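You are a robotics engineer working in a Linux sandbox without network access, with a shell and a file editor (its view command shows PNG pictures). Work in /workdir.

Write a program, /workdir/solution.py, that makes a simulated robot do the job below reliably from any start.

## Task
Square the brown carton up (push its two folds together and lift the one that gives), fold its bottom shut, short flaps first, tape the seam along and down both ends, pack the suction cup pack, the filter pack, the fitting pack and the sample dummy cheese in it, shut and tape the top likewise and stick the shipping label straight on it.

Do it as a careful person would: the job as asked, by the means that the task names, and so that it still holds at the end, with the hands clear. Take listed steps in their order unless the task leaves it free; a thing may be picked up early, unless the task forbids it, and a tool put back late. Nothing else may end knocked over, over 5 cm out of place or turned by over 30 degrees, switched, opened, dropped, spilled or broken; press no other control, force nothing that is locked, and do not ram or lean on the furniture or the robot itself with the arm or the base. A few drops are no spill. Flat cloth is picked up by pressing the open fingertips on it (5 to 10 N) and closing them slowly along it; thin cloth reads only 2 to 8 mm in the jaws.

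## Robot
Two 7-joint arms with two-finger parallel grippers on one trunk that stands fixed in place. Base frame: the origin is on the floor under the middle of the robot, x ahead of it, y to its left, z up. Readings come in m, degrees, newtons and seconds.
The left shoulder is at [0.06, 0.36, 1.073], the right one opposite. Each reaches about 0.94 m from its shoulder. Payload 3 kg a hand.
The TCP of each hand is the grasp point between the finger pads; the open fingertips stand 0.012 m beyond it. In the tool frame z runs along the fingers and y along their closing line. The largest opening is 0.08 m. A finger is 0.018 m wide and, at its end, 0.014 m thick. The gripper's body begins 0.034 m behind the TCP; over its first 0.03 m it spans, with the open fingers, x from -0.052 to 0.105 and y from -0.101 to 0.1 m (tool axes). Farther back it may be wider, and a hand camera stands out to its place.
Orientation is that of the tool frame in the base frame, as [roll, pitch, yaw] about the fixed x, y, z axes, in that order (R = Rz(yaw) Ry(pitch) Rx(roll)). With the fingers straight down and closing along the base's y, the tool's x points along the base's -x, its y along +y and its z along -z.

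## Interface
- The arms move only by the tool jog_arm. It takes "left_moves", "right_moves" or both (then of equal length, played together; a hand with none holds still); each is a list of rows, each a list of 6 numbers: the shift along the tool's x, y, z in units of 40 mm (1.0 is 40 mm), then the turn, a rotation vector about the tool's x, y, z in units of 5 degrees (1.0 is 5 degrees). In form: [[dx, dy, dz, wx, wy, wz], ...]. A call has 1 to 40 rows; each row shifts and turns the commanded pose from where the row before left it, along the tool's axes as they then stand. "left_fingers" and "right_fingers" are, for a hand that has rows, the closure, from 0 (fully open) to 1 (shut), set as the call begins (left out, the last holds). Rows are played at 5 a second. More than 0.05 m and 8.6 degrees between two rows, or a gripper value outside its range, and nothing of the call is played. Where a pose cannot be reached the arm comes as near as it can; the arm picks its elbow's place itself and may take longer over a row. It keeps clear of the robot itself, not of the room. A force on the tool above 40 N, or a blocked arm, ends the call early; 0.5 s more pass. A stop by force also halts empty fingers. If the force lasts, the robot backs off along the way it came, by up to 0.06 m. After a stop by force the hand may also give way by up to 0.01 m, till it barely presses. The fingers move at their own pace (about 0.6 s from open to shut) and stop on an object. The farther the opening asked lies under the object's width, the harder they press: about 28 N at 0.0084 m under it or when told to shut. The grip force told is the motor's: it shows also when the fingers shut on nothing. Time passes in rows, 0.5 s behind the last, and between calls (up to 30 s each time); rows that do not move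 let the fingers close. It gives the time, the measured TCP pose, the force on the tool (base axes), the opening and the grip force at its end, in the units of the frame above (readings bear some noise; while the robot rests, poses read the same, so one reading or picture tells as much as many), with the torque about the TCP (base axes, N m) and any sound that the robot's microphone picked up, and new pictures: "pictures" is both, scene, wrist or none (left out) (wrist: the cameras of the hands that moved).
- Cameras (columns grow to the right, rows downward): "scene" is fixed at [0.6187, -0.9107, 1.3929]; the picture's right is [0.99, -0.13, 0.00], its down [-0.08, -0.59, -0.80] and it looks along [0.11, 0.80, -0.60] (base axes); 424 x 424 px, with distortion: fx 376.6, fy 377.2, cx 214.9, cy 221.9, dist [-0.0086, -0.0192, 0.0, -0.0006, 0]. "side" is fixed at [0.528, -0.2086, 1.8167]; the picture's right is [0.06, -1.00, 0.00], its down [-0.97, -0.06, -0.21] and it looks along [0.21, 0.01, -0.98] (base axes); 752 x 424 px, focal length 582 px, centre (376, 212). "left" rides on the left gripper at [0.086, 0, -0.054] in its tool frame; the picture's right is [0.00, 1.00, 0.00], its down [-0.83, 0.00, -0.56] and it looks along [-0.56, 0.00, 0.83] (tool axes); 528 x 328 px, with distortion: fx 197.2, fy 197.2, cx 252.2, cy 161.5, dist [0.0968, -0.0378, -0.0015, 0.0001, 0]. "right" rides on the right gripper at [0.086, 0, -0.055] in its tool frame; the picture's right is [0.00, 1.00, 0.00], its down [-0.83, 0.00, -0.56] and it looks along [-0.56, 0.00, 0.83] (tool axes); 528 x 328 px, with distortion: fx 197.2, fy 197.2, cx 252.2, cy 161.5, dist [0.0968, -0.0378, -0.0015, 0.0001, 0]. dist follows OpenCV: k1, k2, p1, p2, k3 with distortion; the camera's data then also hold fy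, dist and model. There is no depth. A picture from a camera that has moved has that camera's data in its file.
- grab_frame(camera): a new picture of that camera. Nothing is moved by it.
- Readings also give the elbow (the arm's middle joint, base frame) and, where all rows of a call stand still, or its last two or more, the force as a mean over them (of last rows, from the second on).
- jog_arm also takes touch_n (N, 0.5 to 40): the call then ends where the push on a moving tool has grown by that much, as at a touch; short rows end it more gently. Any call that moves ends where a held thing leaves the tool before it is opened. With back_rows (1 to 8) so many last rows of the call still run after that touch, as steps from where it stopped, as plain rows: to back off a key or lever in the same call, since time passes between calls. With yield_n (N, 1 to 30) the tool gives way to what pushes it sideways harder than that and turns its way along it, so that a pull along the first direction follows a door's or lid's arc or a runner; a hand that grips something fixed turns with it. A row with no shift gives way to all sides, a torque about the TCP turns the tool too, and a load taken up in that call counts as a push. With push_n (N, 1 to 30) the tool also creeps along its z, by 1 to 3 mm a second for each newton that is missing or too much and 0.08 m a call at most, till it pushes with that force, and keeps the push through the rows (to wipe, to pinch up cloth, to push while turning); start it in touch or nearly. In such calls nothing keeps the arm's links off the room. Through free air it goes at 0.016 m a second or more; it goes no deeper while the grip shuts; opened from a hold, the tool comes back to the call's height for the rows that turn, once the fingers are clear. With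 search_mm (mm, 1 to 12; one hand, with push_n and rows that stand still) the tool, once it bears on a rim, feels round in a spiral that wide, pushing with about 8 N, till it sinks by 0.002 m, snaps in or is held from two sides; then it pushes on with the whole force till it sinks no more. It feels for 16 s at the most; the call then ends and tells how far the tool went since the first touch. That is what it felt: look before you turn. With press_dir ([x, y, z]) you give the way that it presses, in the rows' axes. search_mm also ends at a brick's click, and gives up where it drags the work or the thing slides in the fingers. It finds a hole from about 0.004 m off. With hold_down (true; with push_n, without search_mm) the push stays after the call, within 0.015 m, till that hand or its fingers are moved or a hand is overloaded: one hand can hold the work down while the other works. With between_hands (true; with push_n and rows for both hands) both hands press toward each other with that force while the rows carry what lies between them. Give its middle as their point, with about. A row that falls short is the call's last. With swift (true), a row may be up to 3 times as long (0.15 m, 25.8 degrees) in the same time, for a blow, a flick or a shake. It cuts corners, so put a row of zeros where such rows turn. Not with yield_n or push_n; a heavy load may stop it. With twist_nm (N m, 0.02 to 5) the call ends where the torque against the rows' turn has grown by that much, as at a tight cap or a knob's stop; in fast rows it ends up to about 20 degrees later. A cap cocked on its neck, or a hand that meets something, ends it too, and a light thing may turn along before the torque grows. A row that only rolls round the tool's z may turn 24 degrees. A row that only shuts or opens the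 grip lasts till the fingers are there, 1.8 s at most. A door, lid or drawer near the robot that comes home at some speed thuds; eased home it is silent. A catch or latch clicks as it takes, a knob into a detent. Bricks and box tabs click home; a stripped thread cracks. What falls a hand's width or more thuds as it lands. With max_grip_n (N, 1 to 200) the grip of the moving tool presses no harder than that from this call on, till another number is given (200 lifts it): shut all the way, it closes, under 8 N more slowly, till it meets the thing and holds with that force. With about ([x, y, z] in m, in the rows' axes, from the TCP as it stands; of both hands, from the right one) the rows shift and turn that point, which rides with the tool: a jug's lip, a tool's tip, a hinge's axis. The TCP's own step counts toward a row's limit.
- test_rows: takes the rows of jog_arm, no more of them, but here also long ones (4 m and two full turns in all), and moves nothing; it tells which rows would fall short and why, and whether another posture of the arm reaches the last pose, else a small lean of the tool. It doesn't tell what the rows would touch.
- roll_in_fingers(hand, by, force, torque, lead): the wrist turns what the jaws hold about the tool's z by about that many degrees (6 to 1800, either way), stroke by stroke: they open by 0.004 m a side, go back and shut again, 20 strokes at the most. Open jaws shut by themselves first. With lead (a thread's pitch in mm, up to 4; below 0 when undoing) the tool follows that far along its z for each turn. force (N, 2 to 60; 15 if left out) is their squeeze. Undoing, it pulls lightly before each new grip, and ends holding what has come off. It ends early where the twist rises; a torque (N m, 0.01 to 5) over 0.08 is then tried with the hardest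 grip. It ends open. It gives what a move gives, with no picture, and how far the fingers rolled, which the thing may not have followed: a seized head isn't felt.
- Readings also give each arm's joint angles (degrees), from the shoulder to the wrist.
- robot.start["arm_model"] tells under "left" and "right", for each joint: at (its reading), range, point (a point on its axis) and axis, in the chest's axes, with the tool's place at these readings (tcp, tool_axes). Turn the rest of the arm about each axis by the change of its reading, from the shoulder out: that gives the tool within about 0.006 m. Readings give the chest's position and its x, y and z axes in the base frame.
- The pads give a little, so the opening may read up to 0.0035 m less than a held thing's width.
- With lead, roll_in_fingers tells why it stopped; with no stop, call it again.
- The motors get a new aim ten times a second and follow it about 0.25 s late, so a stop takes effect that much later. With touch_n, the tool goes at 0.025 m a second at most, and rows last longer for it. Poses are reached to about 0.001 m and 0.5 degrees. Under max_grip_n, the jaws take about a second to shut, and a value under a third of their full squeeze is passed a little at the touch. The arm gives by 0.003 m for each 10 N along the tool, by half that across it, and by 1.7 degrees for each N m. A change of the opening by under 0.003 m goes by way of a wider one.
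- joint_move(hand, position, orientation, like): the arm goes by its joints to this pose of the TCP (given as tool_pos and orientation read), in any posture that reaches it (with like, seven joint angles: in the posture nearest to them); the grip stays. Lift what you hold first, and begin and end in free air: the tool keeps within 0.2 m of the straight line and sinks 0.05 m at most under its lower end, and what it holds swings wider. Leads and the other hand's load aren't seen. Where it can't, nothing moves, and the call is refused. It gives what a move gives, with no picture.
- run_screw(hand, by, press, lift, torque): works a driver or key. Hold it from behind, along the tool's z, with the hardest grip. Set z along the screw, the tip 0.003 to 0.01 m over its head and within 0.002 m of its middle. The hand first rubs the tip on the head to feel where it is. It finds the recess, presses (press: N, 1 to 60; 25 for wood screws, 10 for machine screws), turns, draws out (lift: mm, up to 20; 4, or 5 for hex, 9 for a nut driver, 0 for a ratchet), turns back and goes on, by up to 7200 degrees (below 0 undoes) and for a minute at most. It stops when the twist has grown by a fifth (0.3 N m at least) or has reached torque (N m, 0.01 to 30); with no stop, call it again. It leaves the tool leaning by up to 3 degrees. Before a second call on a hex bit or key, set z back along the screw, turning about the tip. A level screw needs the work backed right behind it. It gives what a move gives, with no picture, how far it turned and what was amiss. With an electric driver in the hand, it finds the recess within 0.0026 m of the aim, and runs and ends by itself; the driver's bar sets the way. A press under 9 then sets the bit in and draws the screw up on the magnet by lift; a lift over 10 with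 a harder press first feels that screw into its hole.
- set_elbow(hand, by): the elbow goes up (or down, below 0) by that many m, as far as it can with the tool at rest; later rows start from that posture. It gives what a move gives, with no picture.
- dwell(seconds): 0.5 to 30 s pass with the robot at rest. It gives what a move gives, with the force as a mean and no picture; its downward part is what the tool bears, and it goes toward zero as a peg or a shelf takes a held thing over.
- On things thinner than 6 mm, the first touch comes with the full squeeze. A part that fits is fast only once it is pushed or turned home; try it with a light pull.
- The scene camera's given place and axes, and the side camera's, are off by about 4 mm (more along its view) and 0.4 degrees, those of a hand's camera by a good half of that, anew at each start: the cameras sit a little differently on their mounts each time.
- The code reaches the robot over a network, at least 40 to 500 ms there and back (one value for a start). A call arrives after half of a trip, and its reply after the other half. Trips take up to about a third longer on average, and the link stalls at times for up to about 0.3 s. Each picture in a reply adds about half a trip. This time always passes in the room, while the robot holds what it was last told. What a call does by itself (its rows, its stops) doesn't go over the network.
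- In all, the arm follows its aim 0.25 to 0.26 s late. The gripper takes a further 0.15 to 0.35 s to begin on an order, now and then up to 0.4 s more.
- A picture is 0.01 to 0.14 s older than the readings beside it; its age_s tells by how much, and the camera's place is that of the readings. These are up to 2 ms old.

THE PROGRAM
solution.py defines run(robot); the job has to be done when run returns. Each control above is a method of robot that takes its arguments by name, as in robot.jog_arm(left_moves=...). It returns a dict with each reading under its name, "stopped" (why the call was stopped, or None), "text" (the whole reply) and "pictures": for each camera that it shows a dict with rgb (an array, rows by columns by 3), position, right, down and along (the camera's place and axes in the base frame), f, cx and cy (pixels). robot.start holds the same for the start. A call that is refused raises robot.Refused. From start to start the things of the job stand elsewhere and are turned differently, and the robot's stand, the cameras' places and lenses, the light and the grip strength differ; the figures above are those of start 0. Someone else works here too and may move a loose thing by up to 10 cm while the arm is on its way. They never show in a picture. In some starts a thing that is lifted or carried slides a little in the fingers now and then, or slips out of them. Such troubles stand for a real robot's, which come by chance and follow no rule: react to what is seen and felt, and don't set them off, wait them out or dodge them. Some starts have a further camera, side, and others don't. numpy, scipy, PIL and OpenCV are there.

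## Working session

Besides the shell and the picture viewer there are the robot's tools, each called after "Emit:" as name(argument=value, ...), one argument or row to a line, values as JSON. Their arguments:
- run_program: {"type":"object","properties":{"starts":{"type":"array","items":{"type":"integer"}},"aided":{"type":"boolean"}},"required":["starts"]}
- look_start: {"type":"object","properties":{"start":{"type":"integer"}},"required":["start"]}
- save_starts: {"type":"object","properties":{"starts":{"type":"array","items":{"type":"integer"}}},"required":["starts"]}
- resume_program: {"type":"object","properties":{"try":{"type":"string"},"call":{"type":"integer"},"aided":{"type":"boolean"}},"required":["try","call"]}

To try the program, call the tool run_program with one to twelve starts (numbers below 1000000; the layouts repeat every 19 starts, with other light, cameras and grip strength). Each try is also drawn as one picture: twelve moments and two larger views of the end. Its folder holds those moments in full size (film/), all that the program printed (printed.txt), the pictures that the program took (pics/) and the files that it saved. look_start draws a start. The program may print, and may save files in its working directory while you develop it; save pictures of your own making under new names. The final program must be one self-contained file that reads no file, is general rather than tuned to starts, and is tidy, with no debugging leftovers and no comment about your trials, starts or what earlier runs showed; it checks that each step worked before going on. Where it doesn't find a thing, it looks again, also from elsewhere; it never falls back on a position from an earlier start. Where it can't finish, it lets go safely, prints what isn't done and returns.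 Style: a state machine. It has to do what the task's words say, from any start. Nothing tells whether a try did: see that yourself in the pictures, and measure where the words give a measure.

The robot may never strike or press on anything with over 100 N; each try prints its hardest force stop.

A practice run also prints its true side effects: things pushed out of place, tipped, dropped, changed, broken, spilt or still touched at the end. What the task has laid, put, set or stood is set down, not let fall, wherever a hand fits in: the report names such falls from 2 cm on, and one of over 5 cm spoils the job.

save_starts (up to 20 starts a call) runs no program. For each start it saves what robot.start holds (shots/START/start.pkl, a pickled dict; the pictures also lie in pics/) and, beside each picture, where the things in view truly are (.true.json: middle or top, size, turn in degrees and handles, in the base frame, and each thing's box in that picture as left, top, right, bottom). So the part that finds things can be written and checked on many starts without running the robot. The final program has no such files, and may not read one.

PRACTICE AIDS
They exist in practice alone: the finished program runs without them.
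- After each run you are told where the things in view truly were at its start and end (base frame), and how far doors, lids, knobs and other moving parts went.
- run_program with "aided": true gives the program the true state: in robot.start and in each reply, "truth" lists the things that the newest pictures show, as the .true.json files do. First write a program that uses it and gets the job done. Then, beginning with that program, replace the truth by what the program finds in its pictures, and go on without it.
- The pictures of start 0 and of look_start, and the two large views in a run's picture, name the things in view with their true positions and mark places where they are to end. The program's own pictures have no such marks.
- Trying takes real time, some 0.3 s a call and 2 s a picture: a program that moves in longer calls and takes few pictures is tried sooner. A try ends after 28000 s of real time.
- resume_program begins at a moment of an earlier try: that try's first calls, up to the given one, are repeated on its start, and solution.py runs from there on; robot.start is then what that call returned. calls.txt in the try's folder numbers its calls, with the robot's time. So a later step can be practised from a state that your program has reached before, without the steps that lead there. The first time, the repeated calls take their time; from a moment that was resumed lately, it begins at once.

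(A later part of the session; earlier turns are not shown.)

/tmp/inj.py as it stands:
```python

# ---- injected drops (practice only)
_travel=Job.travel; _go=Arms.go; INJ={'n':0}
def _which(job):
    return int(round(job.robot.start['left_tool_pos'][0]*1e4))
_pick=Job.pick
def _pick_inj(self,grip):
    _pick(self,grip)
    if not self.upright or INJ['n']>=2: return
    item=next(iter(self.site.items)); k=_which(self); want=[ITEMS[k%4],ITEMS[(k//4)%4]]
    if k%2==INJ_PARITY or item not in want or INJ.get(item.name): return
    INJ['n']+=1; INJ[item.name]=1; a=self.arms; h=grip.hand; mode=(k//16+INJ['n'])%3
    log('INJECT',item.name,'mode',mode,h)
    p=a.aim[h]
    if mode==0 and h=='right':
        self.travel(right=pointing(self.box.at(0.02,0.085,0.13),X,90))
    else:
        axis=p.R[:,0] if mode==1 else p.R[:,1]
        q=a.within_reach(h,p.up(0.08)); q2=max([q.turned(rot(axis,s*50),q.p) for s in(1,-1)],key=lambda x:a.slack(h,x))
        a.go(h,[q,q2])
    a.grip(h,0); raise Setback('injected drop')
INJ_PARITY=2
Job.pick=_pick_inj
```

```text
truly, parts that move: brown carton back bottom flap turns from 90 (shut) to 0 (open) degrees: 0 at the start, -108.7 to 90.3 on the way, 90 at the end; brown carton right bottom flap turns from 90 (shut) to 0 (open) degrees: -0 at the start, -1.7 to 107 on the way, 89.7 at the end; brown carton back wall turns from 90 (shut) to 0 (open) degrees: 178 at the start, 45 to 178 on the way, 91.6 at the end; brown carton right wall turns from 90 (shut) to 0 (open) degrees: 2 at the start, 2 to 135 on the way, 88.4 at the end; brown carton back top flap turns from 90 (shut) to 0 (open) degrees: 0 at the start, -107 to 90.3 on the way, 90.1 at the end; brown carton right top flap turns from 90 (shut) to 0 (open) degrees: -0 at the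 start, -0 to 97.8 on the way, 89.8 at the end; brown carton front bottom flap turns from 90 (shut) to 0 (open) degrees: 0 at the start, -111 to 90.3 on the way, 90 at the end; brown carton left bottom flap turns from 90 (shut) to 0 (open) degrees: 0 at the start, -5.4 to 110.1 on the way, 89.7 at the end
spread_flaps: a hand met something on its way in
spread_flaps: a hand met something on its way in
pack: injected drop
The job is done.

start 71: the program ran to its end; ended at 990 s after 397 calls; force stops 0; side effects: sp cheese was dropped, not set down; picture: runs/053_start71/film.png
truly, at the start (base frame, m): brown carton middle [0.771, -0.292, 0.742], turned -80.0 degrees; suction cup pack middle [0.606, 0.098, 0.758], turned 118.0 degrees; brown carton inside top [0.73, -0.299, 0.818], turned -80.0 degrees; filter pack middle [0.666, -0.034, 0.76], turned 58.0 degrees; fitting pack middle [0.809, -0.08, 0.754], turned -12.0 degrees; sample dummy cheese middle [0.725, 0.052, 0.758], turned 159.0 degrees; shipping label middle [0.916, 0.072, 0.815], turned -99.0 degrees; brown carton left bottom flap middle [0.685, -0.277, 0.748], turned to 0.0 degrees (shut 90.0, open 0.0); brown carton front bottom flap middle [0.686, -0.307, 0.742], turned to 0.0 degrees (shut 90.0, open 0.0); brown carton left wall middle [0.766, -0.262, 0.748], turned to 2.0 degrees (shut 90.0, open 0.0); brown carton back bottom flap middle [0.713, -0.454, 0.751], turned to 0.0 degrees (shut 90.0, open 0.0); brown carton right bottom flap middle [0.722, -0.483, 0.744], turned to -0.0 degrees (shut 90.0, open 0.0); brown carton back wall middle [0.798, -0.439, 0.751], turned to 178.0 degrees (shut 90.0, open 0.0); brown carton left top flap middle [0.847, -0.247, 0.748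], turned to 0.0 degrees (shut 90.0, open 0.0); brown carton right wall middle [0.803, -0.469, 0.744], turned to 2.0 degrees (shut 90.0, open 0.0); brown carton front top flap middle [0.856, -0.276, 0.742], turned to 0.0 degrees (shut 90.0, open 0.0)
truly, at the end (base frame, m): brown carton middle [0.695, -0.283, 0.79], turned 180.0 degrees; suction cup pack middle [0.743, -0.207, 0.765], turned 0.0 degrees; brown carton inside top [0.696, -0.206, 0.748], turned 180.0 degrees; filter pack middle [0.653, -0.204, 0.767], turned 0.0 degrees; fitting pack middle [0.65, -0.204, 0.801], turned -1.0 degrees; sample dummy cheese middle [0.683, -0.26, 0.767], turned 172.0 degrees; shipping label middle [0.691, -0.236, 0.84], turned -91.0 degrees; blue tape gun middle [0.857, -0.646, 0.769], turned -9.0 degrees; brown carton back top flap middle [0.69, -0.168, 0.838], turned to 90.1 degrees (shut 90.0, open 0.0); brown carton back wall middle [0.69, -0.129, 0.79], turned to 92.4 degrees (shut 90.0, open 0.0); label feeder middle [0.941, 0.068, 0.777], turned -99.0 degrees; brown carton front top flap middle [0.695, -0.245, 0.838], turned to 90.1 degrees (shut 90.0, open 0.0)
truly, parts that move: brown carton left bottom flap turns from 90 (shut) to 0 (open) degrees: 0 at the start, -5.3 to 106.6 on the way, 89.7 at the end; brown carton front bottom flap turns from 90 (shut) to 0 (open) degrees: 0 at the start, -108.4 to 90.3 on the way, 90 at the end; brown carton left wall turns from 90 (shut) to 0 (open) degrees: 2 at the start, 2 to 135 on the way, 87.6 at the end; brown carton back bottom flap turns from 90 (shut) to 0 (open) degrees: 0 at the start, -107.7 to 90.3 on the way, 90 at the end; brown carton right bottom flap turns from 90 (shut) to 0 (open) degrees: -0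 at the start, -1 to 110.6 on the way, 89.7 at the end; brown carton back wall turns from 90 (shut) to 0 (open) degrees: 178 at the start, 45 to 178 on the way, 92.4 at the end; brown carton left top flap turns from 90 (shut) to 0 (open) degrees: 0 at the start, 0 to 97.7 on the way, 89.8 at the end; brown carton right wall turns from 90 (shut) to 0 (open) degrees: 2 at the start, 2 to 135 on the way, 87.6 at the end
pack: injected drop
pack: stopped in row 4 (left hand): the held thing left the tool; the commanded pose is now the measured one
pack: stopped in row 4 (left hand): the held thing left the tool; the commanded pose is now the measured one
pack: injected drop
The job is done.

start 77: the program ran to its end; ended at 756 s after 301 calls; force stops 0; side effects: none; picture: runs/053_start77/film.png
truly, at the start (base frame, m): brown carton middle [0.696, -0.245, 0.742], turned -85.0 degrees; suction cup pack middle [0.585, -0.003, 0.758], turned -155.0 degrees; brown carton inside top [0.655, -0.249, 0.818], turned -85.0 degrees; filter pack middle [0.667, 0.215, 0.76], turned -136.0 degrees; fitting pack middle [0.721, 0.115, 0.754], turned -179.0 degrees; sample dummy cheese middle [0.691, -0.071, 0.758], turned -44.0 degrees; shipping label middle [0.898, 0.049, 0.815], turned -59.0 degrees; brown carton back bottom flap middle [0.625, -0.402, 0.751], turned to 0.0 degrees (shut 90.0, open 0.0); brown carton front bottom flap middle [0.61, -0.253, 0.742], turned to 0.0 degrees (shut 90.0, open 0.0); brown carton left bottom flap middle [0.612, -0.223, 0.748], turned to 0.0 degrees (shut 90.0, open 0.0); brown carton back wall middle [0.711, -0.394, 0.751], turned to 178.0 degrees (shut 90.0, open 0.0); brown carton left wall middle [0.694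, -0.215, 0.748], turned to 2.0 degrees (shut 90.0, open 0.0); brown carton back top flap middle [0.797, -0.386, 0.751], turned to 0.0 degrees (shut 90.0, open 0.0); brown carton left top flap middle [0.776, -0.207, 0.748], turned to 0.0 degrees (shut 90.0, open 0.0); brown carton front top flap middle [0.782, -0.236, 0.742], turned to 0.0 degrees (shut 90.0, open 0.0)
truly, at the end (base frame, m): brown carton middle [0.694, -0.273, 0.864], turned 0.0 degrees; suction cup pack middle [0.589, 0.072, 0.758], turned -87.0 degrees; brown carton inside top [0.694, -0.196, 0.906], turned 0.0 degrees; filter pack middle [0.667, 0.215, 0.76], turned -136.0 degrees; fitting pack middle [0.721, 0.115, 0.754], turned -179.0 degrees; sample dummy cheese middle [0.697, 0.036, 0.758], turned -51.0 degrees; shipping label middle [0.898, 0.049, 0.815], turned -59.0 degrees; blue tape gun middle [0.825, -0.662, 0.769], turned -14.0 degrees; brown carton back wall middle [0.697, -0.12, 0.864], turned to 91.5 degrees (shut 90.0, open 0.0); brown carton back bottom flap middle [0.697, -0.158, 0.912], turned to 90.3 degrees (shut 90.0, open 0.0); brown carton front bottom flap middle [0.694, -0.235, 0.912], turned to 90.3 degrees (shut 90.0, open 0.0); label feeder middle [0.92, 0.063, 0.777], turned -59.0 degrees; brown carton left bottom flap middle [0.627, -0.198, 0.908], turned to 90.0 degrees (shut 90.0, open 0.0); brown carton right bottom flap middle [0.764, -0.195, 0.908], turned to 90.0 degrees (shut 90.0, open 0.0); brown carton back top flap middle [0.697, -0.121, 0.778], turned to 1.9 degrees (shut 90.0, open 0.0); brown carton left wall middle [0.589, -0.197, 0.864], turned to 88.5 degrees (shut 90.0, open 0.0)
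truly, parts that move: brown carton back bottom flap turns from 90 (shut) to 0 (open) degrees: 0 at the start, -106 to 90.3 on the way, 90.3 at the end; brown carton front bottom flap turns from 90 (shut) to 0 (open) degrees: 0 at the start, -113.5 to 90.3 on the way, 90.3 at the end; brown carton left bottom flap turns from 90 (shut) to 0 (open) degrees: 0 at the start, -6 to 107.4 on the way, 90 at the end; brown carton back wall turns from 90 (shut) to 0 (open) degrees: 178 at the start, 45 to 178 on the way, 91.5 at the end; brown carton left wall turns from 90 (shut) to 0 (open) degrees: 2 at the start, 2 to 135 on the way, 88.5 at the end; brown carton back top flap turns from 90 (shut) to 0 (open) degrees: 0 at the start, -1 to 11.9 on the way, 1.9 at the end; brown carton left top flap turns from 90 (shut) to 0 (open) degrees: 0 at the start, 0 to 0 on the way, 0 at the end; brown carton front top flap turns from 90 (shut) to 0 (open) degrees: 0 at the start, -0.3 to 3.2 on the way, 0.7 at the end
take_gun: stopped in row 17 (right hand): the held thing left the tool; the commanded pose is now the measured one
aim_gun: stopped in row 8 (right hand): the held thing left the tool; the commanded pose is now the measured one
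check_tape: tape is missing from the seam or from an end
check_tape: tape is missing from the seam or from an end
check_tape: tape is missing from the seam or from an end
Not done: shut and tape its bottom; pack the suction cup pack; pack the filter pack; pack the fitting pack; pack the sample dummy cheese; shut and tape its top; stick the label on

start 79: the program ran to its end; ended at 446 s after 194 calls; force stops 0; side effects: none; picture: runs/053_start79/film.png
truly, at the start (base frame, m): brown carton middle [0.727, -0.324, 0.742], turned -89.0 degrees; suction cup pack middle [0.686, 0.18, 0.758], turned -13.0 degrees; brown carton inside top [0.685, -0.324, 0.818], turned -89.0 degrees; filter pack middle [0.685, -0.067, 0.76], turned 39.0 degrees; fitting pack middle [0.615, 0.025, 0.754], turned 11.0 degrees; sample dummy cheese middle [0.865, -0.163, 0.758], turned 12.0 degrees; shipping label middle [0.866, 0.069, 0.815], turned -90.0 degrees; brown carton back bottom flap middle [0.642, -0.475, 0.751], turned to 0.0 degrees (shut 90.0, open 0.0); brown carton front bottom flap middle [0.64, -0.325, 0.742], turned to 0.0 degrees (shut 90.0, open 0.0); brown carton right bottom flap middle [0.646, -0.505, 0.744], turned to -0.0 degrees (shut 90.0, open 0.0); brown carton left bottom flap middle [0.644, -0.295, 0.748], turned to 0.0 degrees (shut 90.0, open 0.0); brown carton back wall middle [0.728, -0.474, 0.751], turned to 178.0 degrees (shut 90.0, open 0.0); brown carton left wall middle [0.726, -0.294, 0.748], turned to 2.0 degrees (shut 90.0, open 0.0); brown carton back top flap middle [0.815, -0.473, 0.751], turned to 0.0 degrees (shut 90.0, open 0.0); brown carton left top flap middle [0.809, -0.293, 0.748], turned to 0.0 degrees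 (shut 90.0, open 0.0); brown carton front top flap middle [0.813, -0.323, 0.742], turned to 0.0 degrees (shut 90.0, open 0.0)
truly, at the end (base frame, m): brown carton middle [0.697, -0.283, 0.864], turned 3.0 degrees; suction cup pack middle [0.686, 0.18, 0.758], turned -13.0 degrees; brown carton inside top [0.694, -0.206, 0.906], turned 3.0 degrees; filter pack middle [0.709, 0.083, 0.76], turned 33.0 degrees; fitting pack middle [0.612, 0.012, 0.754], turned -57.0 degrees; sample dummy cheese middle [0.599, 0.121, 0.758], turned -26.0 degrees; shipping label middle [0.866, 0.069, 0.815], turned -90.0 degrees; brown carton back wall middle [0.691, -0.129, 0.864], turned to 90.5 degrees (shut 90.0, open 0.0); brown carton back bottom flap middle [0.693, -0.167, 0.912], turned to 90.2 degrees (shut 90.0, open 0.0); label feeder middle [0.892, 0.069, 0.777], turned -90.0 degrees; brown carton left bottom flap middle [0.626, -0.209, 0.908], turned to 89.9 degrees (shut 90.0, open 0.0); brown carton back top flap middle [0.692, -0.131, 0.778], turned to 1.9 degrees (shut 90.0, open 0.0); small round dummy cheese middle [0.718, -1.032, 0.771], turned -69.0 degrees
truly, parts that move: brown carton back bottom flap turns from 90 (shut) to 0 (open) degrees: 0 at the start, -106.9 to 90.3 on the way, 90.2 at the end; brown carton front bottom flap turns from 90 (shut) to 0 (open) degrees: 0 at the start, -110.5 to 90.3 on the way, 90.2 at the end; brown carton right bottom flap turns from 90 (shut) to 0 (open) degrees: -0 at the start, -1.2 to 110.9 on the way, 89.9 at the end; brown carton left bottom flap turns from 90 (shut) to 0 (open) degrees: 0 at the start, -5.4 to 109.6 on the way, 89.9 at the end; brown carton back wall turns from 90 (shut) to 0 (open) degrees: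 178 at the start, 45 to 178 on the way, 90.5 at the end; brown carton left wall turns from 90 (shut) to 0 (open) degrees: 2 at the start, 2 to 135 on the way, 89.5 at the end; brown carton back top flap turns from 90 (shut) to 0 (open) degrees: 0 at the start, -1 to 8.2 on the way, 1.9 at the end; brown carton left top flap turns from 90 (shut) to 0 (open) degrees: 0 at the start, 0 to 0 on the way, 0 at the end
return_gun: stopped in row 19 (right hand): the held thing left the tool; the commanded pose is now the measured one
return_gun: the tape gun is not to be seen
return_gun: the tape gun is not to be seen
return_gun: the tape gun is not to be seen
return_gun: the tape gun is not to be seen
Not done: shut and tape its bottom; pack the suction cup pack; pack the filter pack; pack the fitting pack; pack the sample dummy cheese; shut and tape its top; stick the label on; put the tape gun back

start 81: the program ran to its end; ended at 1149 s after 430 calls; force stops 0; side effects: none; picture: runs/053_start81/film.png
truly, at the start (base frame, m): brown carton middle [0.792, -0.293, 0.742], turned -117.0 degrees; suction cup pack middle [0.705, -0.095, 0.758], turned 110.0 degrees; brown carton inside top [0.754, -0.274, 0.818], turned -117.0 degrees; filter pack middle [0.836, -0.098, 0.76], turned -46.0 degrees; fitting pack middle [0.708, 0.104, 0.754], turned 67.0 degrees; sample dummy cheese middle [0.659, 0.009, 0.758], turned -37.0 degrees; shipping label middle [0.825, 0.05, 0.815], turned -64.0 degrees; brown carton back bottom flap middle [0.648, -0.389, 0.751], turned to 0.0 degrees (shut 90.0, open 0.0); brown carton right bottom flap middle [0.638, -0.417, 0.744], turned to -0.0 degrees (shut 90.0, open 0.0); brown carton front bottom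 flap middle [0.715, -0.255, 0.742], turned to 0.0 degrees (shut 90.0, open 0.0); brown carton back wall middle [0.725, -0.427, 0.751], turned to 178.0 degrees (shut 90.0, open 0.0); label feeder middle [0.849, 0.061, 0.777], turned -64.0 degrees; brown carton left bottom flap middle [0.732, -0.229, 0.748], turned to 0.0 degrees (shut 90.0, open 0.0)
truly, at the end (base frame, m): brown carton middle [0.696, -0.287, 0.79], turned 179.0 degrees; suction cup pack middle [0.743, -0.211, 0.765], turned -1.0 degrees; brown carton inside top [0.697, -0.21, 0.748], turned 179.0 degrees; filter pack middle [0.655, -0.207, 0.767], turned -1.0 degrees; fitting pack middle [0.657, -0.208, 0.801], turned 179.0 degrees; sample dummy cheese middle [0.733, -0.213, 0.801], turned -69.0 degrees; shipping label middle [0.69, -0.239, 0.84], turned -90.0 degrees; label feeder middle [0.849, 0.061, 0.777], turned -64.0 degrees; blue tape gun middle [0.838, -0.699, 0.769], turned -2.0 degrees; brown carton back top flap middle [0.694, -0.172, 0.838], turned to 90.0 degrees (shut 90.0, open 0.0); brown carton front top flap middle [0.697, -0.249, 0.838], turned to 90.0 degrees (shut 90.0, open 0.0); brown carton back wall middle [0.694, -0.133, 0.79], turned to 91.6 degrees (shut 90.0, open 0.0)
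truly, parts that move: brown carton back bottom flap turns from 90 (shut) to 0 (open) degrees: 0 at the start, -107.8 to 90.3 on the way, 90 at the end; brown carton right bottom flap turns from 90 (shut) to 0 (open) degrees: -0 at the start, -2 to 112.9 on the way, 89.7 at the end; brown carton front bottom flap turns from 90 (shut) to 0 (open) degrees: 0 at the start, -109 to 90.3 on the way, 90 at the end; brown carton back wall turns from 90 (shut) to 0 (open) degrees: 178 at the start, 45 to 178 on the way, 91.6 at the end; brown carton left bottom flap turns from 90 (shut) to 0 (open) degrees: 0 at the start, -4.7 to 110.2 on the way, 89.7 at the end; brown carton back top flap turns from 90 (shut) to 0 (open) degrees: 0 at the start, -108.8 to 90.3 on the way, 90 at the end; brown carton left wall turns from 90 (shut) to 0 (open) degrees: 2 at the start, 2 to 135 on the way, 88.4 at the end; brown carton left top flap turns from 90 (shut) to 0 (open) degrees: 0 at the start, 0 to 97.8 on the way, 89.7 at the end
pack: injected drop
cut_tape: the tape was not heard to snap
The job is done.

start 82: the program ran to its end; ended at 424 s after 182 calls; force stops 0; side effects: none; picture: runs/053_start82/film.png
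truly, at the start (base frame, m): brown carton middle [0.665, -0.257, 0.742], turned -95.0 degrees; suction cup pack middle [0.634, -0.067, 0.758], turned 103.0 degrees; brown carton inside top [0.623, -0.253, 0.818], turned -95.0 degrees; filter pack middle [0.664, 0.062, 0.76], turned -31.0 degrees; fitting pack middle [0.847, 0.071, 0.754], turned 32.0 degrees; sample dummy cheese middle [0.689, 0.159, 0.758], turned 175.0 degrees; shipping label middle [0.824, -0.052, 0.815], turned -95.0 degrees; brown carton back bottom flap middle [0.567, -0.399, 0.751], turned to 0.0 degrees (shut 90.0, open 0.0); brown carton front bottom flap middle [0.579, -0.25, 0.742], turned to 0.0 degrees (shut 90.0, open 0.0); brown carton left bottom flap middle [0.586, -0.22, 0.748], turned to 0.0 degrees (shut 90.0, open 0.0); brown carton back wall middle [0.653, -0.406, 0.751], turned to 178.0 degrees (shut 90.0, open 0.0); brown carton left wall middle [0.668, -0.227, 0.748], turned to 2.0 degrees (shut 90.0, open 0.0); brown carton right bottom flap middle [0.568, -0.43, 0.744], turned to -0.0 degrees (shut 90.0, open 0.0); brown carton right wall middle [0.65, -0.437, 0.744], turned to 2.0 degrees (shut 90.0, open 0.0); brown carton back top flap middle [0.739, -0.414, 0.751], turned to 0.0 degrees (shut 90.0, open 0.0); brown carton front top flap middle [0.751, -0.264, 0.742], turned to 0.0 degrees (shut 90.0, open 0.0)
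truly, at the end (base frame, m): brown carton middle [0.676, -0.32, 0.864], turned 1.0 degrees; suction cup pack middle [0.589, -0.003, 0.758], turned 111.0 degrees; brown carton inside top [0.675, -0.243, 0.906], turned 1.0 degrees; filter pack middle [0.664, 0.062, 0.76], turned -31.0 degrees; fitting pack middle [0.823, 0.113, 0.754], turned 32.0 degrees; sample dummy cheese middle [0.689, 0.159, 0.758], turned 175.0 degrees; shipping label middle [0.824, -0.052, 0.815], turned -95.0 degrees; blue tape gun middle [0.77, -0.582, 0.767], turned 141.0 degrees; brown carton back wall middle [0.68, -0.166, 0.864], turned to 92.2 degrees (shut 90.0, open 0.0); brown carton back bottom flap middle [0.68, -0.204, 0.912], turned to 90.2 degrees (shut 90.0, open 0.0); label feeder middle [0.85, -0.054, 0.777], turned -95.0 degrees
truly, parts that move: brown carton back bottom flap turns from 90 (shut) to 0 (open) degrees: 0 at the start, -111.8 to 90.3 on the way, 90.2 at the end; brown carton front bottom flap turns from 90 (shut) to 0 (open) degrees: 0 at the start, -108.3 to 90.3 on the way, 90.2 at the end; brown carton left bottom flap turns from 90 (shut) to 0 (open) degrees: 0 at the start, -5.6 to 111.2 on the way, 89.9 at the end; brown carton back wall turns from 90 (shut) to 0 (open) degrees: 178 at the start, 45 to 178 on the way, 92.2 at the end; brown carton left wall turns from 90 (shut) to 0 (open) degrees: 2 at the start, 2 to 135 on the way, 87.8 at the end; brown carton right bottom flap turns from 90 (shut) to 0 (open) degrees: -0 at the start, -2 to 110.7 on the way, 89.9 at the end; brown carton right wall turns from 90 (shut) to 0 (open) degrees: 2 at the start, 2 to 135 on the way, 87.8 at the end; brown carton back top flap turns from 90 (shut) to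 0 (open) degrees: 0 at the start, 0 to 4.8 on the way, 1.7 at the end
return_gun: stopped in row 15 (right hand): the held thing left the tool; the commanded pose is now the measured one
return_gun: the tape gun is not to be seen
return_gun: the tape gun is not to be seen
return_gun: the tape gun is not to be seen
return_gun: the tape gun is not to be seen
Not done: shut and tape its bottom; pack the suction cup pack; pack the filter pack; pack the fitting pack; pack the sample dummy cheese; shut and tape its top; stick the label on; put the tape gun back

start 83: the program ran to its end; ended at 1008 s after 352 calls; force stops 0; side effects: none; picture: runs/053_start83/film.png
truly, at the start (base frame, m): brown carton middle [0.704, -0.206, 0.742], turned -58.0 degrees; suction cup pack middle [0.599, 0.213, 0.758], turned 96.0 degrees; brown carton inside top [0.668, -0.229, 0.818], turned -58.0 degrees; filter pack middle [0.658, -0.037, 0.76], turned 18.0 degrees; fitting pack middle [0.664, 0.086, 0.754], turned -16.0 degrees; sample dummy cheese middle [0.765, 0.033, 0.758], turned 11.0 degrees; shipping label middle [0.894, 0.16, 0.815], turned -115.0 degrees; brown carton left bottom flap middle [0.618, -0.225, 0.748], turned to 0.0 degrees (shut 90.0, open 0.0); brown carton front bottom flap middle [0.631, -0.252, 0.742], turned to 0.0 degrees (shut 90.0, open 0.0); brown carton left wall middle [0.688, -0.181, 0.748], turned to 2.0 degrees (shut 90.0, open 0.0); brown carton back bottom flap middle [0.711, -0.379, 0.751], turned to 0.0 degrees (shut 90.0, open 0.0); brown carton right bottom flap middle [0.73, -0.403, 0.744], turned to -0.0 degrees (shut 90.0, open 0.0); brown carton back wall middle [0.784, -0.333, 0.751], turned to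 178.0 degrees (shut 90.0, open 0.0); brown carton left top flap middle [0.757, -0.137, 0.748], turned to 0.0 degrees (shut 90.0, open 0.0); brown carton front top flap middle [0.777, -0.16, 0.742], turned to 0.0 degrees (shut 90.0, open 0.0); brown carton back top flap middle [0.857, -0.287, 0.751], turned to 0.0 degrees (shut 90.0, open 0.0)
truly, at the end (base frame, m): brown carton middle [0.692, -0.284, 0.79], turned -180.0 degrees; suction cup pack middle [0.739, -0.206, 0.765], turned 1.0 degrees; brown carton inside top [0.691, -0.208, 0.748], turned -180.0 degrees; filter pack middle [0.651, -0.208, 0.767], turned -179.0 degrees; fitting pack middle [0.646, -0.205, 0.801], turned 1.0 degrees; sample dummy cheese middle [0.729, -0.206, 0.801], turned 64.0 degrees; shipping label middle [0.685, -0.234, 0.84], turned -91.0 degrees; blue tape gun middle [0.765, -0.587, 0.769], turned 0.0 degrees; label feeder middle [0.917, 0.149, 0.777], turned -114.0 degrees; brown carton back top flap middle [0.689, -0.169, 0.838], turned to 90.0 degrees (shut 90.0, open 0.0); brown carton back wall middle [0.689, -0.131, 0.79], turned to 90.8 degrees (shut 90.0, open 0.0); brown carton front top flap middle [0.692, -0.246, 0.838], turned to 90.1 degrees (shut 90.0, open 0.0)
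truly, parts that move: brown carton left bottom flap turns from 90 (shut) to 0 (open) degrees: 0 at the start, -4.9 to 110.1 on the way, 89.7 at the end; brown carton front bottom flap turns from 90 (shut) to 0 (open) degrees: 0 at the start, -109.4 to 90.3 on the way, 90 at the end; brown carton left wall turns from 90 (shut) to 0 (open) degrees: 2 at the start, 2 to 135 on the way, 89.2 at the end; brown carton back bottom flap turns from 90 (shut) to 0 (open) degrees: 0 at the start, -107 to 90.3 on the way, 90 at the end; brown carton right bottom flap turns from 90 (shut) to 0 (open) degrees: -0 at the start, -2 to 109.6 on the way, 89.7 at the end; brown carton back wall turns from 90 (shut) to 0 (open) degrees: 178 at the start, 45 to 178 on the way, 90.8 at the end; brown carton left top flap turns from 90 (shut) to 0 (open) degrees: 0 at the start, 0 to 97.1 on the way, 89.8 at the end; brown carton front top flap turns from 90 (shut) to 0 (open) degrees: 0 at the start, -110.1 to 90.3 on the way, 90.1 at the end
pack: injected drop
The job is done.

start 84: the program ran to its end; ended at 1085 s after 422 calls; force stops 0; side effects: none; picture: runs/053_start84/film.png
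truly, at the start (base frame, m): brown carton middle [0.665, -0.262, 0.742], turned -52.0 degrees; suction cup pack middle [0.64, 0.188, 0.758], turned -123.0 degrees; brown carton inside top [0.631, -0.287, 0.818], turned -52.0 degrees; filter pack middle [0.684, 0.03, 0.76], turned 83.0 degrees; fitting pack middle [0.778, 0.196, 0.754], turned 148.0 degrees; sample dummy cheese middle [0.794, -0.097, 0.758], turned 168.0 degrees; shipping label middle [0.852, 0.049, 0.815], turned -98.0 degrees; brown carton left bottom flap middle [0.581, -0.288, 0.748], turned to 0.0 degrees (shut 90.0, open 0.0); brown carton front bottom flap middle [0.596, -0.314, 0.742], turned to 0.0 degrees (shut 90.0, open 0.0); brown carton left wall middle [0.646, -0.238, 0.748], turned to 2.0 degrees (shut 90.0, open 0.0); brown carton left top flap middle [0.712, -0.187, 0.748], turned to 0.0 degrees (shut 90.0, open 0.0); brown carton front top flap middle [0.733, -0.209, 0.742], turned to 0.0 degrees (shut 90.0, open 0.0); label feeder middle [0.878, 0.045, 0.777], turned -98.0 degrees; brown carton back bottom flap middle [0.688, -0.433, 0.751], turned to 0.0 degrees (shut 90.0, open 0.0)
truly, at the end (base frame, m): brown carton middle [0.702, -0.285, 0.79], turned -180.0 degrees; suction cup pack middle [0.745, -0.208, 0.765], turned 180.0 degrees; brown carton inside top [0.702, -0.208, 0.748], turned -180.0 degrees; filter pack middle [0.659, -0.206, 0.767], turned 0.0 degrees; fitting pack middle [0.659, -0.208, 0.801], turned 0.0 degrees; sample dummy cheese middle [0.738, -0.21, 0.801], turned 106.0 degrees; shipping label middle [0.695, -0.237, 0.84], turned -90.0 degrees; blue tape gun middle [0.768, -0.622, 0.769], turned 12.0 degrees; label feeder middle [0.878, 0.045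, 0.777], turned -98.0 degrees; brown carton back top flap middle [0.696, -0.169, 0.838], turned to 90.0 degrees (shut 90.0, open 0.0); brown carton back wall middle [0.696, -0.131, 0.79], turned to 92.4 degrees (shut 90.0, open 0.0); brown carton front top flap middle [0.702, -0.247, 0.838], turned to 90.1 degrees (shut 90.0, open 0.0)
truly, parts that move: brown carton left bottom flap turns from 90 (shut) to 0 (open) degrees: 0 at the start, -3.9 to 107.8 on the way, 89.7 at the end; brown carton front bottom flap turns from 90 (shut) to 0 (open) degrees: 0 at the start, -107.8 to 90.3 on the way, 90 at the end; brown carton left wall turns from 90 (shut) to 0 (open) degrees: 2 at the start, 2 to 135 on the way, 87.6 at the end; brown carton left top flap turns from 90 (shut) to 0 (open) degrees: 0 at the start, 0 to 96.1 on the way, 89.8 at the end; brown carton front top flap turns from 90 (shut) to 0 (open) degrees: 0 at the start, -109.1 to 90.3 on the way, 90.1 at the end; brown carton back bottom flap turns from 90 (shut) to 0 (open) degrees: 0 at the start, -109.2 to 90.3 on the way, 90 at the end; brown carton back wall turns from 90 (shut) to 0 (open) degrees: 178 at the start, 45 to 178 on the way, 92.4 at the end; brown carton back top flap turns from 90 (shut) to 0 (open) degrees: 0 at the start, -110.3 to 90.3 on the way, 90 at the end
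clear_room: the left hand's jaws read 0.000 m instead of 0.050 m
pack: stopped in row 4 (left hand): the held thing left the tool; the commanded pose is now the measured one
pack: injected drop
The job is done.

start 85: the program ran to its end; ended at 1054 s after 428 calls; force stops 0; side effects: none; picture: runs/053_start85/film.png
truly, at the start (base frame, m): brown carton middle [0.695, -0.123, 0.742], turned -72.0 degrees; suction cup pack middle [0.607, 0.221, 0.758], turned -87.0 degrees; brown carton inside top [0.655, -0.136, 0.818], turned -72.0 degrees; filter pack middle [0.799, 0.219, 0.76], turned -42.0 degrees; fitting pack middle [0.73, 0.109, 0.754], turned -4.0 degrees; sample dummy cheese middle [0.602, 0.067, 0.758], turned -93.0 degrees; shipping label middle [0.907, 0.152, 0.815], turned -114.0 degrees; brown carton left bottom flap middle [0.607, -0.12, 0.748], turned to 0.0 degrees (shut 90.0, open 0.0); brown carton front bottom flap middle [0.613, -0.15, 0.742], turned to 0.0 degrees (shut 90.0, open 0.0); brown carton back bottom flap middle [0.659, -0.292, 0.751], turned to 0.0 degrees (shut 90.0, open 0.0); brown carton left wall middle [0.685, -0.094, 0.748], turned to 2.0 degrees (shut 90.0, open 0.0); brown carton right bottom flap middle [0.672, -0.32, 0.744], turned to -0.0 degrees (shut 90.0, open 0.0); brown carton back wall middle [0.741, -0.265, 0.751], turned to 178.0 degrees (shut 90.0, open 0.0); brown carton left top flap middle [0.764, -0.069, 0.748], turned to 0.0 degrees (shut 90.0, open 0.0); brown carton front top flap middle [0.777, -0.096, 0.742], turned to 0.0 degrees (shut 90.0, open 0.0); brown carton back top flap middle [0.823, -0.238, 0.751], turned to 0.0 degrees (shut 90.0, open 0.0)
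truly, at the end (base frame, m): brown carton middle [0.69, -0.261, 0.79], turned 179.0 degrees; suction cup pack middle [0.736, -0.181, 0.765], turned 179.0 degrees; brown carton inside top [0.691, -0.185, 0.748], turned 179.0 degrees; filter pack middle [0.656, -0.181, 0.767], turned -1.0 degrees; fitting pack middle [0.644, -0.186, 0.801], turned 180.0 degrees; sample dummy cheese middle [0.725, -0.186, 0.801], turned -34.0 degrees; shipping label middle [0.682, -0.217, 0.84], turned -90.0 degrees; blue tape gun middle [0.756, -0.485, 0.769], turned 16.0 degrees; label feeder middle [0.931, 0.142, 0.777], turned -114.0 degrees; brown carton back top flap middle [0.686, -0.146, 0.838], turned to 90.1 degrees (shut 90.0, open 0.0); brown carton back wall middle [0.686, -0.108, 0.79], turned to 92.2 degrees (shut 90.0, open 0.0); small round dummy cheese middle [0.718, -0.882, 0.771], turned -69.0 degrees; small round dummy cheese middle [0.801, -0.882, 0.771], turned 153.0 degrees
truly, parts that move: brown carton left bottom flap turns from 90 (shut) to 0 (open) degrees: 0 at the start, -6.3 to 108.5 on the way, 89.7 at the end; brown carton front bottom flap turns from 90 (shut) to 0 (open) degrees: 0 at the start, -109 to 90.3 on the way, 90 at the end; brown carton back bottom flap turns from 90 (shut) to 0 (open) degrees: 0 at the start, -110.3 to 90.3 on the way, 90 at the end; brown carton left wall turns from 90 (shut) to 0 (open) degrees: 2 at the start, 2 to 132.6 on the way, 87.8 at the end; brown carton right bottom flap turns from 90 (shut) to 0 (open) degrees: -0 at the start, -1.9 to 108.7 on the way, 89.7 at the end; brown carton back wall turns from 90 (shut) to 0 (open) degrees: 178 at the start, 47.4 to 178 on the way, 92.2 at the end; brown carton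 left top flap turns from 90 (shut) to 0 (open) degrees: 0 at the start, 0 to 99.5 on the way, 89.8 at the end; brown carton front top flap turns from 90 (shut) to 0 (open) degrees: 0 at the start, -107.1 to 90.3 on the way, 90.1 at the end
pack: stopped in row 4 (left hand): the held thing left the tool; the commanded pose is now the measured one
pack: injected drop
pack: the right hand's jaws read 0.000 m instead of 0.046 m
pack: injected drop
The job is done.

start 87: the program ran to its end; ended at 975 s after 354 calls; force stops 0; side effects: sp filter was dropped, not set down; picture: runs/053_start87/film.png
truly, at the start (base frame, m): brown carton middle [0.686, -0.232, 0.742], turned -72.0 degrees; suction cup pack middle [0.781, 0.138, 0.758], turned 78.0 degrees; brown carton inside top [0.646, -0.245, 0.818], turned -72.0 degrees; filter pack middle [0.713, -0.043, 0.76], turned 80.0 degrees; fitting pack middle [0.865, -0.016, 0.754], turned 12.0 degrees; sample dummy cheese middle [0.652, 0.159, 0.758], turned -41.0 degrees; shipping label middle [0.89, 0.094, 0.815], turned -93.0 degrees; brown carton left bottom flap middle [0.599, -0.23, 0.748], turned to 0.0 degrees (shut 90.0, open 0.0); brown carton front bottom flap middle [0.604, -0.26, 0.742], turned to 0.0 degrees (shut 90.0, open 0.0); brown carton back bottom flap middle [0.652, -0.402, 0.751], turned to 0.0 degrees (shut 90.0, open 0.0); brown carton left wall middle [0.677, -0.204, 0.748], turned to 2.0 degrees (shut 90.0, open 0.0); brown carton right bottom flap middle [0.665, -0.429, 0.744], turned to -0.0 degrees (shut 90.0, open 0.0); brown carton back wall middle [0.734, -0.374, 0.751], turned to 178.0 degrees (shut 90.0, open 0.0); brown carton right wall middle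 [0.743, -0.403, 0.744], turned to 2.0 degrees (shut 90.0, open 0.0); brown carton left top flap middle [0.755, -0.177, 0.748], turned to 0.0 degrees (shut 90.0, open 0.0); brown carton front top flap middle [0.768, -0.205, 0.742], turned to 0.0 degrees (shut 90.0, open 0.0)
truly, at the end (base frame, m): brown carton middle [0.698, -0.282, 0.79], turned -180.0 degrees; suction cup pack middle [0.744, -0.205, 0.77], turned 0.0 degrees; brown carton inside top [0.698, -0.205, 0.748], turned -180.0 degrees; filter pack middle [0.705, 0.073, 0.761], turned 129.0 degrees; fitting pack middle [0.601, 0.036, 0.754], turned -35.0 degrees; sample dummy cheese middle [0.652, 0.159, 0.758], turned -41.0 degrees; shipping label middle [0.89, 0.094, 0.815], turned -93.0 degrees; blue tape gun middle [0.773, -0.613, 0.769], turned -12.0 degrees; brown carton back top flap middle [0.694, -0.097, 0.86], turned to -55.1 degrees (shut 90.0, open 0.0); brown carton front top flap middle [0.698, -0.312, 0.861], turned to -53.1 degrees (shut 90.0, open 0.0); label feeder middle [0.916, 0.093, 0.777], turned -93.0 degrees; brown carton back wall middle [0.694, -0.128, 0.79], turned to 91.4 degrees (shut 90.0, open 0.0); brown carton right top flap middle [0.589, -0.205, 0.872], turned to -0.0 degrees (shut 90.0, open 0.0)
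truly, parts that move: brown carton left bottom flap turns from 90 (shut) to 0 (open) degrees: 0 at the start, -4 to 109.5 on the way, 89.8 at the end; brown carton front bottom flap turns from 90 (shut) to 0 (open) degrees: 0 at the start, -107.5 to 90.3 on the way, 90.1 at the end; brown carton back bottom flap turns from 90 (shut) to 0 (open) degrees: 0 at the start, -110.1 to 90.3 on the way, 90.1 at the end; brown carton left wall turns from 90 (shut) to 0 (open) degrees: 2 at the start, 2 to 135 on the way, 88.6 at the end; brown carton right bottom flap turns from 90 (shut) to 0 (open) degrees: -0 at the start, -0.6 to 111.6 on the way, 89.8 at the end; brown carton back wall turns from 90 (shut) to 0 (open) degrees: 178 at the start, 45 to 178 on the way, 91.4 at the end; brown carton right wall turns from 90 (shut) to 0 (open) degrees: 2 at the start, 2 to 135 on the way, 88.6 at the end; brown carton left top flap turns from 90 (shut) to 0 (open) degrees: 0 at the start, 0 to 0 on the way, 0 at the end
clear_room: the fitting pack is not to be felt
pack: injected drop
pack: injected drop
pack: the filter pack is not to be felt
pack: the filter pack is not to be felt
pack: the filter pack is not to be felt
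pack: the filter pack is not to be felt
pack: the filter pack is not to be felt
pack: the filter pack is not to be felt
pack: the filter pack is not to be felt
Not done: pack the filter pack; pack the fitting pack; pack the sample dummy cheese; shut and tape its top; stick the label on
```

```bash
cd /workdir
for s in 61 74 77 73 71 81 83 84 85 87; do echo "== $s"; grep "tape cover" runs/053_start$s/log.txt | awk 'NR%3!=1' | tr -d '\n' | sed 's/    tape cover//g'; echo; done; awk '/STATE aim_gun call/{f=1} /STATE shift_hold call/{if(f)exit} f' runs/053_start61/log.txt | sed -e 's/ q\[[^]]*\]//g' | cut -c1-200;  awk '/STATE aim_gun call/{f=1} /STATE shift_hold call/{if(f)exit} f' runs/053_start73/log.txt | sed -e 's/ q\[[^]]*\]//g' | cut -c1-200
```

```text
== 61
 [-0.01  0.01  0.01] [0.01 0.02 0.  ] [-0.01  0.01 -0.  ] [ 0. -0.  0.] [0.   0.02 0.02] [0.01 0.01 0.01]
== 74
 [0.91 0.87 0.83] [ 0.01 -0.01 -0.  ] [0.94 0.88 0.86] [ 0.   -0.01 -0.01] [0.88 0.86 0.83] [0.   0.01 0.01]
== 77
 [0.95 0.91 0.9 ] [0.64 0.   0.01] [0.94 0.89 0.9 ] [0.68 0.01 0.02] [0.92 0.88 0.84] [0.59 0.01 0.01]
== 73
 [0.79 0.69 0.69] [0.61 0.6  0.6 ] [0.8  0.71 0.6 ] [0.78 0.7  0.71]
== 71
 [0.92 0.83 0.78] [0.67 0.74 0.01] [0.89 0.8  0.7 ] [0.82 0.82 0.83]
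== 81
 [0.87 0.81 0.78] [0.66 0.64 0.71] [0.83 0.8  0.75] [0.72 0.69 0.7 ]
== 83
 [0.86 0.81 0.8 ] [0.48 0.5  0.57] [0.87 0.8  0.76] [0.78 0.71 0.68]
== 84
 [0.87 0.69 0.65] [0.51 0.62 0.64] [0.78 0.68 0.6 ] [0.73 0.68 0.68]
== 85
 [0.84 0.78 0.77] [0.72 0.7  0.02] [0.86 0.81 0.75] [0.82 0.78 0.83]
== 87
 [0.82 0.76 0.71] [ 0.61  0.67 -0.01]
STATE aim_gun call 95 t=261 02:48:34
# 96 aim_gun:1654 t=269 R[0.820 -0.211 1.154] F[-0 -1 -5] w0.0220
# 97 look left ['g', 'aim_gun']
    roller -0.0075 tilt 41.0 88
# 98 aim_gun:1660 t=270 R[0.819 -0.210 1.153] F[-0 -0 -5] w0.0220
# 99 look left ['g', 'aim_gun']
    roller -0.0005 tilt 38.94393135718604 90
# 100 aim_gun:1665 t=272 R[0.845 -0.210 1.073] F[-0 0 -4] w0.0220
# 101 roller_touch:1645 t=274 R[0.833 -0.210 1.074] F[2 0 -5] w0.0220 STOP touch
    rollerplace 0.1218 -0.0485
STATE tape_far_half call 101 t=274 02:49:06
# 102 roll_on_end:1674 t=277 R[0.831 -0.211 1.074] F[3 -0 -4] w0.0220
    rollerplace 0.1205 -0.0487
# 103 roll_on_end:1676 t=281 R[0.827 -0.211 1.116] F[3 -0 -4] w0.0222
    rollerplace 0.1169 -0.0066
# 104 tape_far_half:1694 t=282 R[0.814 -0.209 1.117] F[-0 1 -4] w0.0219
# 105 tape_far_half:1697 t=285 R[0.782 -0.210 1.143] F[1 0 -4] w0.0219
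# 106 roller_touch:1645 t=286 R[0.781 -0.210 1.137] F[-0 0 -4] w0.0219 >>heard: rip STOP touch
    rollerplace 0.0987 0.0138
# 107 roll:1681 t=288 R[0.789 -0.211 1.137] F[0 0 -2] w0.0219
# 108 roll:1681 t=289 R[0.767 -0.210 1.137] F[1 0 5] w0.0219 >>heard: rip
# 109 roll:1681 t=291 R[0.743 -0.212 1.137] F[1 0 6] w0.0219 >>heard: rip
# 110 roll:1681 t=293 R[0.719 -0.211 1.137] F[1 -0 4] w0.0219 >>heard: rip
STATE aim_gun call 125 t=324 02:49:46
# 126 aim_gun:1654 t=332 R[0.813 -0.206 1.153] F[-1 -0 -4] w0.0221
# 127 look left ['g', 'aim_gun']
    roller -0.0625 tilt 41.0 72
# 128 aim_gun:1660 t=334 R[0.813 -0.207 1.153] F[-1 0 -4] w0.0221
# 129 look left ['g', 'aim_gun']
    roller -0.0085 tilt 23.866094643217007 89
# 130 aim_gun:1660 t=336 R[0.814 -0.206 1.153] F[-1 -0 -4] w0.0221
# 131 look left ['g', 'aim_gun']
    roller 0.0005 tilt 21.53588351469452 91
# 132 aim_gun:1665 t=338 R[0.843 -0.207 1.076] F[1 -0 -4] w0.0221
# 133 roller_touch:1645 t=340 R[0.827 -0.206 1.075] F[1 -0 -4] w0.0221 STOP touch
    rollerplace 0.1210 -0.0481
STATE tape_far_half call 133 t=340 02:50:21
# 134 roll_on_end:1674 t=343 R[0.824 -0.206 1.076] F[4 -0 -4] w0.0221 >>heard: rip
    rollerplace 0.1201 -0.0474
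# 135 roll_on_end:1676 t=347 R[0.821 -0.207 1.116] F[4 -0 -5] w0.0222 >>heard: rip, rip
    rollerplace 0.1183 -0.0070
# 136 tape_far_half:1694 t=348 R[0.809 -0.208 1.117] F[1 -0 -4] w0.0220
# 137 tape_far_half:1697 t=351 R[0.778 -0.208 1.144] F[0 0 -4] w0.0220
# 138 roller_touch:1645 t=353 R[0.779 -0.208 1.137] F[-0 -1 -4] w0.0220 >>heard: rip STOP touch
    rollerplace 0.1016 0.0136
# 139 roll:1681 t=354 R[0.784 -0.208 1.135] F[2 -0 2] w0.0220
# 140 roll:1681 t=356 R[0.763 -0.208 1.136] F[0 0 2] w0.0220
# 141 roll:1681 t=358 R[0.738 -0.210 1.136] F[2 -0 5] w0.0220 >>heard: rip
# 142 roll:1681 t=360 R[0.716 -0.211 1.136] F[1 1 5] w0.0220 >>heard: rip
```

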